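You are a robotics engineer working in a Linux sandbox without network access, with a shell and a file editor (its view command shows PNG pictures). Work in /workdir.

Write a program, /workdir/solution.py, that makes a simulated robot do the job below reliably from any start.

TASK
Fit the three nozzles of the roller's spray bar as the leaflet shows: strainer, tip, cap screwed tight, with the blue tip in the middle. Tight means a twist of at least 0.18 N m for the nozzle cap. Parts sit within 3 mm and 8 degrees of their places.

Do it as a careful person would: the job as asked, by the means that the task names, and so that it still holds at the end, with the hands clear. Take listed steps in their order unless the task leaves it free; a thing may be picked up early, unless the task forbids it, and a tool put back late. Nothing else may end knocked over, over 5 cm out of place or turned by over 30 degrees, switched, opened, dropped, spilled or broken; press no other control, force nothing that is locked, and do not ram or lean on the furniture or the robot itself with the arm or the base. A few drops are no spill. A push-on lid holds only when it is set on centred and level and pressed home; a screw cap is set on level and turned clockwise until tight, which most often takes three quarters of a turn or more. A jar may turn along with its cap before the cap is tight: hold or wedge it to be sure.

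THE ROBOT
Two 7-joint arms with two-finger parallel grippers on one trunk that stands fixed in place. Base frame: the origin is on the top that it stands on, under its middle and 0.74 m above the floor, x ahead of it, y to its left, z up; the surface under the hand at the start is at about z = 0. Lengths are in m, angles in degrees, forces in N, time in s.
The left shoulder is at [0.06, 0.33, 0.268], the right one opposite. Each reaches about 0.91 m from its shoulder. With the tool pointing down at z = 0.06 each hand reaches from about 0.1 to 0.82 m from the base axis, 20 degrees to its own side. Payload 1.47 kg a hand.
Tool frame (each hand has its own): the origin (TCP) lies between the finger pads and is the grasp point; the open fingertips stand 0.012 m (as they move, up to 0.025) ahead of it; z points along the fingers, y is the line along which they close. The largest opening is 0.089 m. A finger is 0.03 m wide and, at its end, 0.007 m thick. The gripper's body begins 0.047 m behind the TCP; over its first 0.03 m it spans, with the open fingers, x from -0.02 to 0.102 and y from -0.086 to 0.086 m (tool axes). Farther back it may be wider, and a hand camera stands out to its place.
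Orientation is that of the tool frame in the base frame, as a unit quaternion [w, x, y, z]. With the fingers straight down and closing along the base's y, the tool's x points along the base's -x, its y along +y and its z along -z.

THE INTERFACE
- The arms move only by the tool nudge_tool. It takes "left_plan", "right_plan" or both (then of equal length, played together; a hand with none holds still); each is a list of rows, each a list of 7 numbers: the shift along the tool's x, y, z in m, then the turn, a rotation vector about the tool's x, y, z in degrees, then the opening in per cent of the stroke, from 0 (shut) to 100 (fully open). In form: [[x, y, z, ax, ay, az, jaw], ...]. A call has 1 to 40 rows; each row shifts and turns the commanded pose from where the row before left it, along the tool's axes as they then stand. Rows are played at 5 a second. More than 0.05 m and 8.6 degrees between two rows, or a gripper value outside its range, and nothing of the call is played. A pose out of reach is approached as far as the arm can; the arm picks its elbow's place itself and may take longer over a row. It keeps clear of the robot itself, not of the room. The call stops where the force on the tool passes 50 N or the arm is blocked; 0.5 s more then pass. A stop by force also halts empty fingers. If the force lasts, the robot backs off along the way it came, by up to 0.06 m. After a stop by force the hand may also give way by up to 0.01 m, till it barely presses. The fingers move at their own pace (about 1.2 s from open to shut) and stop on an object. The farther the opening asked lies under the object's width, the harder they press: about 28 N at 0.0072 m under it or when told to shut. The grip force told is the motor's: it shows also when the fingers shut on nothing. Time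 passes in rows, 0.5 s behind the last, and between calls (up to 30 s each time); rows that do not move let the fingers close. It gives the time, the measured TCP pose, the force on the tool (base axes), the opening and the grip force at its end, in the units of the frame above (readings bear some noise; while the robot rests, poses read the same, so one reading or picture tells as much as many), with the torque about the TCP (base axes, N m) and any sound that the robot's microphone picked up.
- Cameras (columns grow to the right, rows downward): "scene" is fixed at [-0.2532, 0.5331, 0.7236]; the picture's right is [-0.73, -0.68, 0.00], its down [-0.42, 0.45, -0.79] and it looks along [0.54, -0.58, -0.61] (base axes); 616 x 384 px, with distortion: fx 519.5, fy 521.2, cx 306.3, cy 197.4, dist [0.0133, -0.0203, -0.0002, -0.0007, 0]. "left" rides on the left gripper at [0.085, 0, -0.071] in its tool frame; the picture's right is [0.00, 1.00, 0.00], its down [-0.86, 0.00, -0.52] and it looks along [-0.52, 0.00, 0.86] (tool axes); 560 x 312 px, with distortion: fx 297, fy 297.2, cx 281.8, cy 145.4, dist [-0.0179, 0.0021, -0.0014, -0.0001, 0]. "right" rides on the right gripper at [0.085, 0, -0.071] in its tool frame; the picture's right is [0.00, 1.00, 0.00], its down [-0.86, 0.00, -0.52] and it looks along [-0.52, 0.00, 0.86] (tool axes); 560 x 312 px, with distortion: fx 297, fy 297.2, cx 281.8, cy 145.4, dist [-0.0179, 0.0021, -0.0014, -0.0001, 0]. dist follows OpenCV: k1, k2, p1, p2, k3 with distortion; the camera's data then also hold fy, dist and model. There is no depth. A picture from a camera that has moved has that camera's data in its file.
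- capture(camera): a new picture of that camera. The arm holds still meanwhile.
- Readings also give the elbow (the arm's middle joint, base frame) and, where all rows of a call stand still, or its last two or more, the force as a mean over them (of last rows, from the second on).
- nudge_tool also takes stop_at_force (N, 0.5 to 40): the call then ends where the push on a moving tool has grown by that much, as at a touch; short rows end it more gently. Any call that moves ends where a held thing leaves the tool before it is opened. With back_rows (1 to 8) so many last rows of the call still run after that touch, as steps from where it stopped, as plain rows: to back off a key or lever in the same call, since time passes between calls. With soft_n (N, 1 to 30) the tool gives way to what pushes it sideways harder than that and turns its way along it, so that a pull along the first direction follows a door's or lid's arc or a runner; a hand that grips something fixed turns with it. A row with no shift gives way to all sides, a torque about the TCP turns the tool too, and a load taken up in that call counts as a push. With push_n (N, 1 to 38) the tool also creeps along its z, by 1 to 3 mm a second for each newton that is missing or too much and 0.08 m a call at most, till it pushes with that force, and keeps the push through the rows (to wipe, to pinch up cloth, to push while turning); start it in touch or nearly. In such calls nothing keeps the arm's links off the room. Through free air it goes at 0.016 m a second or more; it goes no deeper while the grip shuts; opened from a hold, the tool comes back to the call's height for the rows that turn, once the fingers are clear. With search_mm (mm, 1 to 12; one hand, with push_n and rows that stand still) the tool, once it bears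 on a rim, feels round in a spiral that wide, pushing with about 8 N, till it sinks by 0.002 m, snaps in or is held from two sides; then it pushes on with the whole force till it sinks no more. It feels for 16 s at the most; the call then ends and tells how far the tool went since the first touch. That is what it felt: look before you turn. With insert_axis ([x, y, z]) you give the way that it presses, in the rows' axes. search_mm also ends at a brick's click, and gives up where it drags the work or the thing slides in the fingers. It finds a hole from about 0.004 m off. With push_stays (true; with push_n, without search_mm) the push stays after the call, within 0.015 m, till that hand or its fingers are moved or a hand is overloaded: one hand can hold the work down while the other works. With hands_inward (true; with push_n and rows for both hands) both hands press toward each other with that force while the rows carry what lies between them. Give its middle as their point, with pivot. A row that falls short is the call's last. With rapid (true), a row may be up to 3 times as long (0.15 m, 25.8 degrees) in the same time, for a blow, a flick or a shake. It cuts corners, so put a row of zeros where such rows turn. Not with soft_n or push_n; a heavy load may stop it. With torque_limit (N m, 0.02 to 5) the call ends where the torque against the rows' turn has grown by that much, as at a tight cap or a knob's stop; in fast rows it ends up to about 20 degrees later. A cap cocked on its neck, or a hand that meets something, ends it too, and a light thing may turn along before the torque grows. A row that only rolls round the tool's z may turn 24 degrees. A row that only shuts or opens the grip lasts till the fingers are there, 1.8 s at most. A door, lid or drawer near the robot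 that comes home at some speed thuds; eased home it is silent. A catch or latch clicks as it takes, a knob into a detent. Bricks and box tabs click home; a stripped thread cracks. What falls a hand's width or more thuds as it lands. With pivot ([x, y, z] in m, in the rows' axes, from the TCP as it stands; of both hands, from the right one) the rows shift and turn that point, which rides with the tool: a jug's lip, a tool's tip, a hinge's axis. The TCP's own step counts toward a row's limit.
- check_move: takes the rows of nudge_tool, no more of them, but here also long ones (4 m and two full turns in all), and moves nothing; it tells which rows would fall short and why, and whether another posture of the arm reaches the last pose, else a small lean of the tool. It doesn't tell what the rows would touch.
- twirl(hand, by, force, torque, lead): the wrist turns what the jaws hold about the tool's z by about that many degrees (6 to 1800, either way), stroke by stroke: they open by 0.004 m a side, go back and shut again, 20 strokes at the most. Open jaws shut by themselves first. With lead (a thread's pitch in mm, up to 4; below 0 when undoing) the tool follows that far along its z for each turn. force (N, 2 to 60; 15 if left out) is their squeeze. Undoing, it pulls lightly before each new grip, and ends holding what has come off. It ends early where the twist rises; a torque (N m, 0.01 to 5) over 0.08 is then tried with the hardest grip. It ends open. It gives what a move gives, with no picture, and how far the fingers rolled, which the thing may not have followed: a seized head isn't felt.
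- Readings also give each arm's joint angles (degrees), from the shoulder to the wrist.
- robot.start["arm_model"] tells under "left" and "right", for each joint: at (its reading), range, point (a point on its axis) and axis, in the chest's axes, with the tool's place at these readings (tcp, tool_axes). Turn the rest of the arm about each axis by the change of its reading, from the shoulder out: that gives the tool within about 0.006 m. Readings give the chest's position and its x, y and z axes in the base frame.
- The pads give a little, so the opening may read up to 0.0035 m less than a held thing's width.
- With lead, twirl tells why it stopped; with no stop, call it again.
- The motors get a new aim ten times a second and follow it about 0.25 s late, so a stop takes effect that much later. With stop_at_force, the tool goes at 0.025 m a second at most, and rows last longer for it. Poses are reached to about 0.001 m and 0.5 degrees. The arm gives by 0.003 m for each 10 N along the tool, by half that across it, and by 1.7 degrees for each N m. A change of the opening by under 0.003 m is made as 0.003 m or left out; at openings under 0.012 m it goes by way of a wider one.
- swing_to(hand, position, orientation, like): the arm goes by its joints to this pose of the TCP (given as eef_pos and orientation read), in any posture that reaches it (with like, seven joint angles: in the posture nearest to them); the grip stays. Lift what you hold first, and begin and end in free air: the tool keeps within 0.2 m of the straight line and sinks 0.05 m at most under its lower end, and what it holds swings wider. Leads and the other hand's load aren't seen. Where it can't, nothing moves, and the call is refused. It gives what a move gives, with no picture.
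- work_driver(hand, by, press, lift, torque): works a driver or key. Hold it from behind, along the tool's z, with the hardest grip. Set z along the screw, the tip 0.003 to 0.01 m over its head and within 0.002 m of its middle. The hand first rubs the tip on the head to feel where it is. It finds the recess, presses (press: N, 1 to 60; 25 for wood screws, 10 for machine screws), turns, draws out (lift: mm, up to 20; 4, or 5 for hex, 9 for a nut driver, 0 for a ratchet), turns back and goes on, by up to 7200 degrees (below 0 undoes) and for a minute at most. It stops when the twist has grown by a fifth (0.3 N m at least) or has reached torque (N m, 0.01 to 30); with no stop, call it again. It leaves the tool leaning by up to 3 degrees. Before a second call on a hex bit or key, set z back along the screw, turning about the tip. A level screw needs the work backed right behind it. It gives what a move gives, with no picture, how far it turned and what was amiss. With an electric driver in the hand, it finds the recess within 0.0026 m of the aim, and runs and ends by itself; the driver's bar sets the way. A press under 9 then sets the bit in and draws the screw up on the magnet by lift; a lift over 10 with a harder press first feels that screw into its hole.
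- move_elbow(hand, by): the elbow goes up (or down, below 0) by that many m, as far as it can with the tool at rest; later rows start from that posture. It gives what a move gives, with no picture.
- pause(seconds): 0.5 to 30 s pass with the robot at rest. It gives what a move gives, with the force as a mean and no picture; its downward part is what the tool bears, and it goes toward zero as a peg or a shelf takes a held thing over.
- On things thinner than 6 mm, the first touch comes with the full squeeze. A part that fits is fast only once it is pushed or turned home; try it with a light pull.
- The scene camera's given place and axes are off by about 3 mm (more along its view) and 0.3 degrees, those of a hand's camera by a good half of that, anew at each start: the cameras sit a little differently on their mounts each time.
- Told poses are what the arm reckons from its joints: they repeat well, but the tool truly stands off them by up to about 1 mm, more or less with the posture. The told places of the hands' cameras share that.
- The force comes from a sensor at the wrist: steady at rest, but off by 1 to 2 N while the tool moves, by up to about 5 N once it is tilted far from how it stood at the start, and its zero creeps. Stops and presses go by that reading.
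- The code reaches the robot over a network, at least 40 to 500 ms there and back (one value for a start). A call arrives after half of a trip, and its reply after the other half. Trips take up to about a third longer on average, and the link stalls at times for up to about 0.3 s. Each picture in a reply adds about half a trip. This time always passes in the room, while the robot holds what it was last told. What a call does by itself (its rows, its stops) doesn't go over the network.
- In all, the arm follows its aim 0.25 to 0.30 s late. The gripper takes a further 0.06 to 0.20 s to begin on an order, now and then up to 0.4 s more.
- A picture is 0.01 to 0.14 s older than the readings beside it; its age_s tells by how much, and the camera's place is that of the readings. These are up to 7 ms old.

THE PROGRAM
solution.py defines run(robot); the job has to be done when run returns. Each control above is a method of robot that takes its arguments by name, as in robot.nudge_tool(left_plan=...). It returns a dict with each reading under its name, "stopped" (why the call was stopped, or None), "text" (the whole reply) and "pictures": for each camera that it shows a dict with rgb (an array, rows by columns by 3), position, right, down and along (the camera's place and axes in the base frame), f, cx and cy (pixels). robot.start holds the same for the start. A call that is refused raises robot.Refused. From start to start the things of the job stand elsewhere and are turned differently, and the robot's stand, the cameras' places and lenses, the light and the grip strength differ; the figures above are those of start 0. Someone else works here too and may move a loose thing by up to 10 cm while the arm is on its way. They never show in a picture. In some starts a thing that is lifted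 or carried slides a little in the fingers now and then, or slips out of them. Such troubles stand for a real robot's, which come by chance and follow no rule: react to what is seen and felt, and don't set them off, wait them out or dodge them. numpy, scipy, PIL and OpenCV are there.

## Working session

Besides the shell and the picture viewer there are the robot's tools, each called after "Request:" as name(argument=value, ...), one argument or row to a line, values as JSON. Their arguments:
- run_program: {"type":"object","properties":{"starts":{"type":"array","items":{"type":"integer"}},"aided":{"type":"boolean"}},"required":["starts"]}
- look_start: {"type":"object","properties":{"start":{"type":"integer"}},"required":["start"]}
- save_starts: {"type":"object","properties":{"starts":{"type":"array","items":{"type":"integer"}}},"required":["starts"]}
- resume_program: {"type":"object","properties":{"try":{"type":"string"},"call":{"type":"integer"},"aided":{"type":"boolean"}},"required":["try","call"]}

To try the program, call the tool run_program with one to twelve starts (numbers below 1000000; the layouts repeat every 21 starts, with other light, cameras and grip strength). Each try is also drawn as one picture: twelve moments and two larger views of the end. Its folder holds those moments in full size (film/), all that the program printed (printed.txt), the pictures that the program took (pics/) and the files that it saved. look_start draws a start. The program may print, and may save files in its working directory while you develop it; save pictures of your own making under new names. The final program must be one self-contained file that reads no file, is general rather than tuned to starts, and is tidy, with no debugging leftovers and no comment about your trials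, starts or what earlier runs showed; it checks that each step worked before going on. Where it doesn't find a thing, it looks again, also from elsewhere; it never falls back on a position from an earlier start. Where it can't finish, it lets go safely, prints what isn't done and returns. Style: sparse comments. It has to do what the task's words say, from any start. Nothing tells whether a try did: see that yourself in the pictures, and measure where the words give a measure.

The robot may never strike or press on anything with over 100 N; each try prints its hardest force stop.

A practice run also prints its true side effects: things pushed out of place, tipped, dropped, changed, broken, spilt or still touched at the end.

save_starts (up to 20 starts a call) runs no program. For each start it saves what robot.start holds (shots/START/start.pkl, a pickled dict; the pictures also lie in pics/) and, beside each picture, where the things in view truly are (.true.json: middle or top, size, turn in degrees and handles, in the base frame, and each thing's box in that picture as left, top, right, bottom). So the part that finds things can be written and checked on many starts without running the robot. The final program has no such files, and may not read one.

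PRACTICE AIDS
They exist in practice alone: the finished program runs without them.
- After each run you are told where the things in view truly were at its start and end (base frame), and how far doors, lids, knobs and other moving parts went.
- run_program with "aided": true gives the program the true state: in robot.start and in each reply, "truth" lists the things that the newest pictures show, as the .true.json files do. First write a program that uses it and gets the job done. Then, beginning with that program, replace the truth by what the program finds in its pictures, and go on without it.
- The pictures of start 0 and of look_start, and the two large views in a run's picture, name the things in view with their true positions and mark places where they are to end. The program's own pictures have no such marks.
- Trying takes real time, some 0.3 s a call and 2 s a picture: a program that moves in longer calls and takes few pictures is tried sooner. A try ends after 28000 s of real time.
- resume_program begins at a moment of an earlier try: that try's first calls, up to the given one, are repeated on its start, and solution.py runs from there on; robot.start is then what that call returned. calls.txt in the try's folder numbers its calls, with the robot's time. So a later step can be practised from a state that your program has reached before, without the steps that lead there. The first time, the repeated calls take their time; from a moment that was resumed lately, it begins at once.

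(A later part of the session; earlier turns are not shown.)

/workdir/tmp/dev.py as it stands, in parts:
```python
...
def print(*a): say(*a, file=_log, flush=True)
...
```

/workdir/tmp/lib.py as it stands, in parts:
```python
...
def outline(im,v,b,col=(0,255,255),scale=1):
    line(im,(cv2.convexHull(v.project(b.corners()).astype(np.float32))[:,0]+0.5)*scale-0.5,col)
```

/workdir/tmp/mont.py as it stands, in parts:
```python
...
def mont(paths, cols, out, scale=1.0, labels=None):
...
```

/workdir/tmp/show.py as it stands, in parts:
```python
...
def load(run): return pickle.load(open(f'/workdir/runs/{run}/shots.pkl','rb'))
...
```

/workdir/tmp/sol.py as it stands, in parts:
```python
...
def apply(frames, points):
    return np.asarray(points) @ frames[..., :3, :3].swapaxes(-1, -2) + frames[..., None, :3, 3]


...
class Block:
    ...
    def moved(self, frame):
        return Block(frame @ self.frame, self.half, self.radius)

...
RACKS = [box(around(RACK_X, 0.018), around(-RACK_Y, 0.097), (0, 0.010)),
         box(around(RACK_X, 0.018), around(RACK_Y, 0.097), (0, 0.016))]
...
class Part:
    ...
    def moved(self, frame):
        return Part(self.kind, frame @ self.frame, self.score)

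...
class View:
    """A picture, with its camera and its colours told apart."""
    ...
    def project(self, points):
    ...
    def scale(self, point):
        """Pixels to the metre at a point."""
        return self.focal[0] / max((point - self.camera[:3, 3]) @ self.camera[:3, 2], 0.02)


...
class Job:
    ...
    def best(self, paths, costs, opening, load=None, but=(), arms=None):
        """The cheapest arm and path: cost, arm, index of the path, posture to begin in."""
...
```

```bash
cd /workdir && cat src/f_job.py tmp/dev.py tmp/m1.py tmp/lib.py tmp/build.sh tmp/t8.py tmp/show.py
```

```text
# ---------------------------------------------------------------- the job

# Places in the bar frame to look down on, the likeliest first.
LOOKOUTS = [(-0.04, -0.17), (-0.04, 0.17), (-0.26, 0.17), (-0.26, -0.17), (-0.15, -0.45), (-0.15, 0.45), (-0.12, 0.0),
            (0.06, -0.35), (0.06, 0.0), (0.06, 0.35), (-0.34, 0.42), (-0.34, 0.0), (-0.34, -0.42)]


class Job:
    def __init__(self, robot):
        self.robot, self.room = robot, Room()
        readings = dict(robot.start)
        self.arms = [Arm(robot, name, readings, self.room) for name in ("left", "right")]
        self.arms[0].other, self.arms[1].other = self.arms[::-1]
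        self.active = None
        self.nozzles = {}

    def use(self, arm):
        if self.active is arm.other:
            arm.other.travel(arm.other.rest)
        self.active = arm

    def best(self, paths, costs, opening, load=None, but=(), arms=None):
        """The cheapest arm and path: cost, arm, index of the path, posture to begin in."""
        paths, costs = np.array(paths), np.broadcast_to(np.array(costs, float), len(paths))
        for swivels in ((0,), (-35, 35), (-70, 70)):
            options = []
            for arm, swivel in product(arms or self.arms, swivels):
                postures, extra = arm.rate(paths, opening, load, but, swivel)
                total = costs + extra + 0.4 * (arm is not self.active)
                options.append((total.min(), arm, total.argmin(), postures[total.argmin()]))
            choice = min(options, key=lambda option: option[0])
            if np.isfinite(choice[0]):
                return choice
        return None

    def look_from(self, tools, costs=0.0, arms=None):
        choice = self.best(np.array(tools)[:, None], costs, STROKE, arms=arms)
        if choice is None:
            return None
        _, arm, index, posture = choice
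        self.use(arm)
        if arm.jaws < STROKE:
            arm.set_jaws(STROKE)
        arm.travel(posture, tools[index])
        return arm.look()

    def look_down(self, x, y, height=0.42):
        yaws = np.arange(0, 360, 45)
        tools = [self.room.bar @ flat(x, y, yaw) @ shift(height / 7, 0, height) @ DOWN @ inv(LENS) for yaw in yaws]
        return self.look_from(tools, 2 * abs(np.sin(np.radians(yaws))))

    def place_furniture(self, views):
        self.room.bar, score = locate(views, BAR_MARKS, np.eye(4), (0.1, 0.75), (-0.55, 0.55), (-90, 90))
        self.room.leaflet, _ = locate(views, LEAFLET_MARKS, self.room.bar, (0.0, 0.26), (-0.25, 0.25), (-35, 35))
        return score

    def park(self, arm):
        side = -arm.chain.sense
        turn = np.clip(heading(self.room.bar[:, 0]) + 110 * side, -150, 150) * arm.chain.sense
        posture = np.array([turn, -15, 0, 55, 0, 100, 0])
        arm.travel(posture)
        arm.rest = posture

    def calibrate(self, arm):
        """Look at each bare nozzle from two sides, for its place and for the true place of the camera."""
        sightings = []
        for index, y in enumerate(NOZZLES):
            nozzle = self.room.bar @ shift(0, y, RIM)
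            for side in (90, -90)[::(-1) ** index]:
                yaws = np.arange(-60, 61, 20)
                tools = [nozzle @ spin("z", side + yaw) @ shift(0.05 * (index == 1), 0, 0.06) @ DOWN for yaw in yaws]
                view = self.look_from(tools, abs(yaws) / 20, [arm])
                bore = None if view is None else find_bore(view, nozzle[:3, 3])
                if bore is not None:
                    sightings.append((index, view, bore))
        if len(sightings) < 2:
            return

        def misses(values):
            result = [values[:3] / 0.002 * 0.0003]
            for index, view, bore in sightings:
                ray, offset = bore - view.camera[:3, 3], view.tool[:3, :3] @ values[:3]
                result.append((bore + offset - ray * offset[2] / ray[2])[:2] - values[3 + 2 * index:5 + 2 * index])
            return np.concatenate(result) * 1000

        start = apply(self.room.bar, [(0, y, 0) for y in NOZZLES])[:, :2].ravel()
        solution = least_squares(misses, np.concatenate([np.zeros(3), start]), x_scale=0.001, loss="soft_l1")
        arm.mount = arm.mount + solution.x[:3]
        for (index, _, _), miss in zip(sightings, solution.fun[3:].reshape(-1, 2)):
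            if norm(miss) < 1.2:
                self.nozzles[arm, index] = solution.x[3 + 2 * index:5 + 2 * index]

    def align_bar(self):
        ys = np.array([NOZZLES[index] for _, index in self.nozzles])
        if len({index for _, index in self.nozzles}) < len(NOZZLES):
            raise Trouble("the three bare nozzles were not all found")
        along, middle = np.polyfit(ys, list(self.nozzles.values()), 1)
        self.room.bar = flat(*middle, heading(along) - 90)


# ======== development hooks
import pickle, time, traceback
np.set_printoptions(precision=4, suppress=True, linewidth=200)
LOG = []
say = print
_log = open('log.txt', 'w')
def print(*a): say(*a, file=_log, flush=True)
def mm(v): return np.round(np.array(v) * 1e3, 1)
_call = Arm.call
def call(self, control, **k):
    try: r = _call(self, control, **k)
    except Trouble as e:
        print('  !!', self.name, e, k.get('like')); raise
    if control != 'pause':
        o = {a: b for a, b in k.items() if 'plan' not in a and a not in ('hand', 'position', 'orientation', 'like')}
        n = len(k.get(self.name + '_plan', []))
        print('   %5.1f' % self.readings['clock'], self.name[0], control[:5], n or '', o or '', mm(self.tool[:3, 3]), 'q', self.joints.round().astype(int), 'w', mm(self.reading('gripper_width')), 'F', self.reading('contact_force'), 'Mz', self.reading('moment')[2], (r or '')[:150], self.readings.get('sound') or '')
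        self.readings.pop('sound', None)
    return r
Arm.call = call
_look = Arm.look
class Tap:
    def __init__(s, robot): s._r = robot; s.last = None; s.n = 0
    def __getattr__(s, k):
        a = getattr(s._r, k)
        if k in ('start', 'Refused'): return a
        def f(**kw):
            s.n += 1; r = a(**kw)
            if k == 'capture': s.last = r
            return r
        return f
def look(self):
    v = _look(self); r = self.robot.last
    d = dict(r['pictures'][self.name]); d['position'] = v.camera[:3, 3].copy()
    d.update(tool=v.tool, opening=v.opening, cam=self.name, truth=r.get('truth'), bar=self.room.bar, leaflet=self.room.leaflet, tag=traceback.extract_stack()[-2].name,
             load=None if self.load is None else (self.load.kind.name, self.load.frame), fitted=[[(p.kind.name, p.frame) for p in f] for f in self.room.fitted], call=self.robot.n)
    LOG.append(d); v.index = len(LOG) - 1; print('   pic', len(LOG) - 1, d['tag'], 'call', self.robot.n)
    return v
Arm.look = look
def save(): pickle.dump(LOG, open('shots.pkl', 'wb'))
def run(robot):
    job = Job(Tap(robot))
    try:
        views = [View(p) for p in robot.start['pictures'].values()]
        print('score', job.place_furniture(views))
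        for arm in job.arms: job.park(arm)
        for x, y in LOOKOUTS[:7]:
            t = time.time(); v = job.look_down(x, y); print('lookout', x, y, v is not None, round(time.time() - t, 1))
            if v: views.append(v)
        print('score', job.place_furniture(views), job.room.bar[:2, 3], heading(job.room.bar[:, 0]))
        for arm in job.arms:
            m = arm.mount; job.calibrate(arm); print('mount', mm(arm.mount), mm(arm.mount - m))
        print({(a.name, i): mm(p).tolist() for (a, i), p in job.nozzles.items()})
        job.align_bar(); LOG[0]['final'] = (job.room.bar, job.room.leaflet)
    except Exception: say(traceback.format_exc()[-600:])
    save()
import glob,pickle,json,sys
def code(): return ''.join(open(f).read() for f in sorted(glob.glob('/workdir/src/[a-y]_*.py')))
open('/workdir/tmp/sol.py','w').write(code())
from sol import *
from mont import mont
from truth import truth
def start(s): return pickle.load(open(f'/workdir/shots/{s}/start.pkl','rb'))
def line(im,pts,col=(0,255,255),closed=True): cv2.polylines(im,[np.round(np.array(pts)*16).astype(np.int32)],closed,col,1,cv2.LINE_AA,4)
def outline(im,v,b,col=(0,255,255),scale=1):
    line(im,(cv2.convexHull(v.project(b.corners()).astype(np.float32))[:,0]+0.5)*scale-0.5,col)
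#!/bin/bash
# usage: build.sh main.py  (dev build)   |   build.sh final
cd /workdir
if [ "$1" = final ]; then cat src/[a-y]_*.py > solution.py; else cat src/[a-y]_*.py tmp/dev.py "$@" > solution.py; fi
python -c "import ast;ast.parse(open('/workdir/solution.py').read())" && wc -l solution.py
from lib import *
import time
from show import load
B=pickle.load(open('bars.pkl','rb'))
d=start(30); v=View(d['pictures']['scene']); bar=B[30][0]
for px in ((57,303),(0,205)):
    p=v.on_level(px,0); c=v.camera[:3,3]; a,b=apply(inv(bar),[c,p]); print('wall',b.round(2),(a+(b-a)*(0.46-a[0])/(b[0]-a[0])).round(2))
KINDS={'nozzle strainer':STRAINER,'red spray tip':RED,'blue spray tip':BLUE,'nozzle cap':CAP}
def view(c):
    v=View(c); v.tool,v.opening=c['tool'],c['opening']; return v
for run in ['016_start0']+['017_start%d'%s for s in (8,15,18,7,12)]:
    L=load(run); room=Room(*L[0]['final']); T=[]
    for c in L:
        for t in c['truth'] if isinstance(c['truth'],list) else c['truth']['things']:
            if t['name'] in KINDS and not any(t['centre']==o['centre'] for o in T): T.append(t)
    print(run,len(T),[l for l in open(f'../runs/{run}/log.txt') if l.startswith('mount')])
    hits={i:[] for i in range(len(T))}; t0=time.time()
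    for k,c in enumerate(L[:7]):
        if c['tag']!='look_from': continue
        for p in find_loose(view(c),room,(STRAINER,RED,BLUE,CAP)):
            e=[norm(p.middle-t['centre']) if KINDS[t['name']] is p.kind else 9 for t in T]; i=int(np.argmin(e))
            if e[i]<0.02: hits[i].append('%d:%.0fmm/%.2f%s'%(k,e[i]*1e3,p.score,'' if abs(p.tilt-T[i]['tilt'])<8 else '/T%.0f'%p.tilt))
            else: print('   FALSE',k,p.kind.name,apply(inv(room.bar),[p.middle]).round(3),round(p.score,2))
    for i,t in enumerate(T): print('  ',t['name'][-8:] if 'tip' not in t['name'] else t['name'][:4],t['tilt'],' '.join(hits[i]))
    print('  %.1fs'%(time.time()-t0))
import sys,pickle,cv2
from mont import mont
def load(run): return pickle.load(open(f'/workdir/runs/{run}/shots.pkl','rb'))
def show(run,idx=None,cols=3,scale=1,out='/workdir/tmp/v.png'):
    L=load(run)
    idx=idx if idx is not None else range(len(L))
    mont([L[i]['rgb'][...,::-1].copy() for i in idx],cols,out,scale,labels=[f"{i} {L[i]['tag']}" for i in idx])
```

View /workdir/start0/pics/000_scene.png

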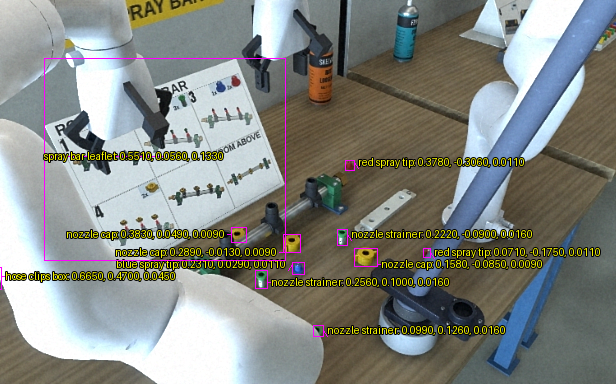

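```bash
cd /workdir && ls runs runs/017_start0 shots/0 shots/0/pics; cat tmp/truth.py; cat tmp/mont.py; python - <<'E'
import json,glob
f=glob.glob('shots/12/**/*scene*.true.json',recursive=True)[0]
d=json.load(open(f))
print(type(d))
for t in (d if isinstance(d,list) else d['things']): print(t)
E
```

```text
runs:
002_start1
004_start0
005_start0
006_start0
007_start0
008_start0
009_start0
010_start0
011_start0
012_start0
013_start0
014_start0
015_start0
016_start0
017_start1
017_start12
017_start13
017_start14
017_start15
017_start18
017_start19
017_start6
017_start7
017_start8

shots/0:
pics
start.pkl

shots/0/pics:
000_left.json
000_left.png
000_left.true.json
000_right.json
000_right.png
000_right.true.json
000_scene.json
000_scene.png
000_scene.true.json
import json,glob
def truth(s):
    out=[]
    for c in ('scene','left','right'):
        d=json.load(open(f'/workdir/shots/{s}/pics/000_{c}.true.json'))
        for t in d['things']:
            if not any(t['name']==o['name'] and t['centre']==o['centre'] for o in out): out.append(t)
    return out
import sys, cv2, numpy as np
def mont(paths, cols, out, scale=1.0, labels=None):
    ims=[cv2.imread(p) if isinstance(p,str) else p for p in paths]
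    h=max(i.shape[0] for i in ims); w=max(i.shape[1] for i in ims)
    rows=(len(ims)+cols-1)//cols
    M=np.zeros((rows*h,cols*w,3),np.uint8)
    for k,i in enumerate(ims):
        i=i.copy()
        if labels: cv2.putText(i,str(labels[k]),(3,14),0,0.5,(0,0,255),2)
        M[k//cols*h:k//cols*h+i.shape[0],k%cols*w:k%cols*w+i.shape[1]]=i
    if scale!=1: M=cv2.resize(M,None,fx=scale,fy=scale,interpolation=cv2.INTER_CUBIC if scale>1 else cv2.INTER_AREA)
    cv2.imwrite(out,M)
<class 'dict'>
{'name': 'nozzle strainer', 'centre': [0.204, 0.229, 0.02], 'size': [0.021, 0.021, 0.031], 'yaw': -136.0, 'tilt': 0, 'foot_top_z': [0.004, 0.035], 'box': [194, 312, 206, 328]}
{'name': 'red spray tip', 'centre': [0.185, -0.162, 0.011], 'size': [0.021, 0.021, 0.021], 'yaw': 8.0, 'tilt': 0, 'foot_top_z': [0.0, 0.021], 'box': [367, 224, 377, 234]}
{'name': 'nozzle strainer', 'centre': [0.237, -0.13, 0.016], 'size': [0.021, 0.021, 0.031], 'yaw': 61.0, 'tilt': 0, 'foot_top_z': [0.0, 0.031], 'box': [340, 210, 350, 225]}
{'name': 'blue spray tip', 'centre': [0.148, -0.094, 0.011], 'size': [0.021, 0.021, 0.021], 'yaw': 28.0, 'tilt': 0, 'foot_top_z': [0.0, 0.021], 'box': [353, 252, 364, 262]}
{'name': 'nozzle strainer', 'centre': [0.222, -0.007, 0.016], 'size': [0.021, 0.021, 0.031], 'yaw': -149.0, 'tilt': 0, 'foot_top_z': [0.0, 0.031], 'box': [296, 243, 306, 258]}
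{'name': 'red spray tip', 'centre': [0.19, -0.416, 0.011], 'size': [0.021, 0.021, 0.021], 'yaw': 61.0, 'tilt': 0, 'foot_top_z': [0.0, 0.021], 'box': [449, 170, 459, 179]}
{'name': 'nozzle cap', 'centre': [0.143, 0.16, 0.009], 'size': [0.046, 0.033, 0.018], 'yaw': 81.0, 'tilt': 0, 'foot_top_z': [0.0, 0.019], 'box': [239, 318, 264, 340]}
{'name': 'nozzle cap', 'centre': [0.294, 0.177, 0.009], 'size': [0.046, 0.033, 0.018], 'yaw': -7.0, 'tilt': 0, 'foot_top_z': [0.0, 0.019], 'box': [195, 263, 213, 285]}
{'name': 'nozzle cap', 'centre': [0.095, 0.017, 0.009], 'size': [0.046, 0.033, 0.018], 'yaw': -105.0, 'tilt': 0, 'foot_top_z': [0.0, 0.019], 'box': [319, 296, 342, 317]}
{'name': 'spray bar leaflet', 'centre': [0.533, -0.138, 0.133], 'size': [0.42, 0.193, 0.265], 'yaw': -72.0, 'tilt': 0, 'foot_top_z': [0.0, 0.265], 'box': [170, 0, 351, 216]}
{'name': 'hose clips box', 'centre': [0.665, 0.37, 0.045], 'size': [0.16, 0.11, 0.09], 'yaw': -84.0, 'tilt': 0, 'foot_top_z': [0.0, 0.09], 'box': [-9, 145, 93, 237]}ls: cannot access 'runs/017_start0': No such file or directory
```

```bash
cd /workdir/tmp && cat > t9.py <<'E'
from lib import *
from show import load
def view(c):
    v=View(c); v.tool,v.opening=c['tool'],c['opening']; return v
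ims=[]
for run in ['017_start12','017_start15','017_start8']:
    L=load(run); bar=L[0]['final'][0]
    T=[]
    for c in L:
        for t in c['truth'] if isinstance(c['truth'],list) else c['truth']['things']:
            if t['foot_top_z'][0]>0.002 and not any(t['centre']==o['centre'] for o in T): T.append(t)
    for t in T:
        print(run,t['name'],t['centre'],t['foot_top_z'],apply(inv(bar),[t['centre']]).round(4))
        c3=np.array(t['centre']); best=[]
        for k,c in enumerate(L):
            v=view(c); px=v.project(c3)
            if 40<px[0]<520 and 30<px[1]<230: best.append((-v.scale(c3),k))
        for _,k in sorted(best)[:3]:
            v=view(L[k]); px=v.project(c3); S=4
            im=cv2.resize(v.rgb[...,::-1],None,fx=S,fy=S,interpolation=cv2.INTER_CUBIC)
            for b in RACKS: outline(im,v,b.moved(bar),scale=S)
            ims.append(cv2.getRectSubPix(im,(500,360),tuple(px*S)))
mont(ims,3,'v.png')
E
python t9.py
```

```text
017_start12 nozzle strainer [0.204, 0.229, 0.02] [0.004, 0.035] [[-0.1256  0.3288  0.02  ]]
017_start15 nozzle strainer [0.2, 0.102, 0.02] [0.004, 0.035] [[-0.1305  0.1519  0.02  ]]
017_start8 red spray tip [0.215, -0.135, 0.015] [0.004, 0.025] [[-0.1144 -0.2352  0.015 ]]
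```

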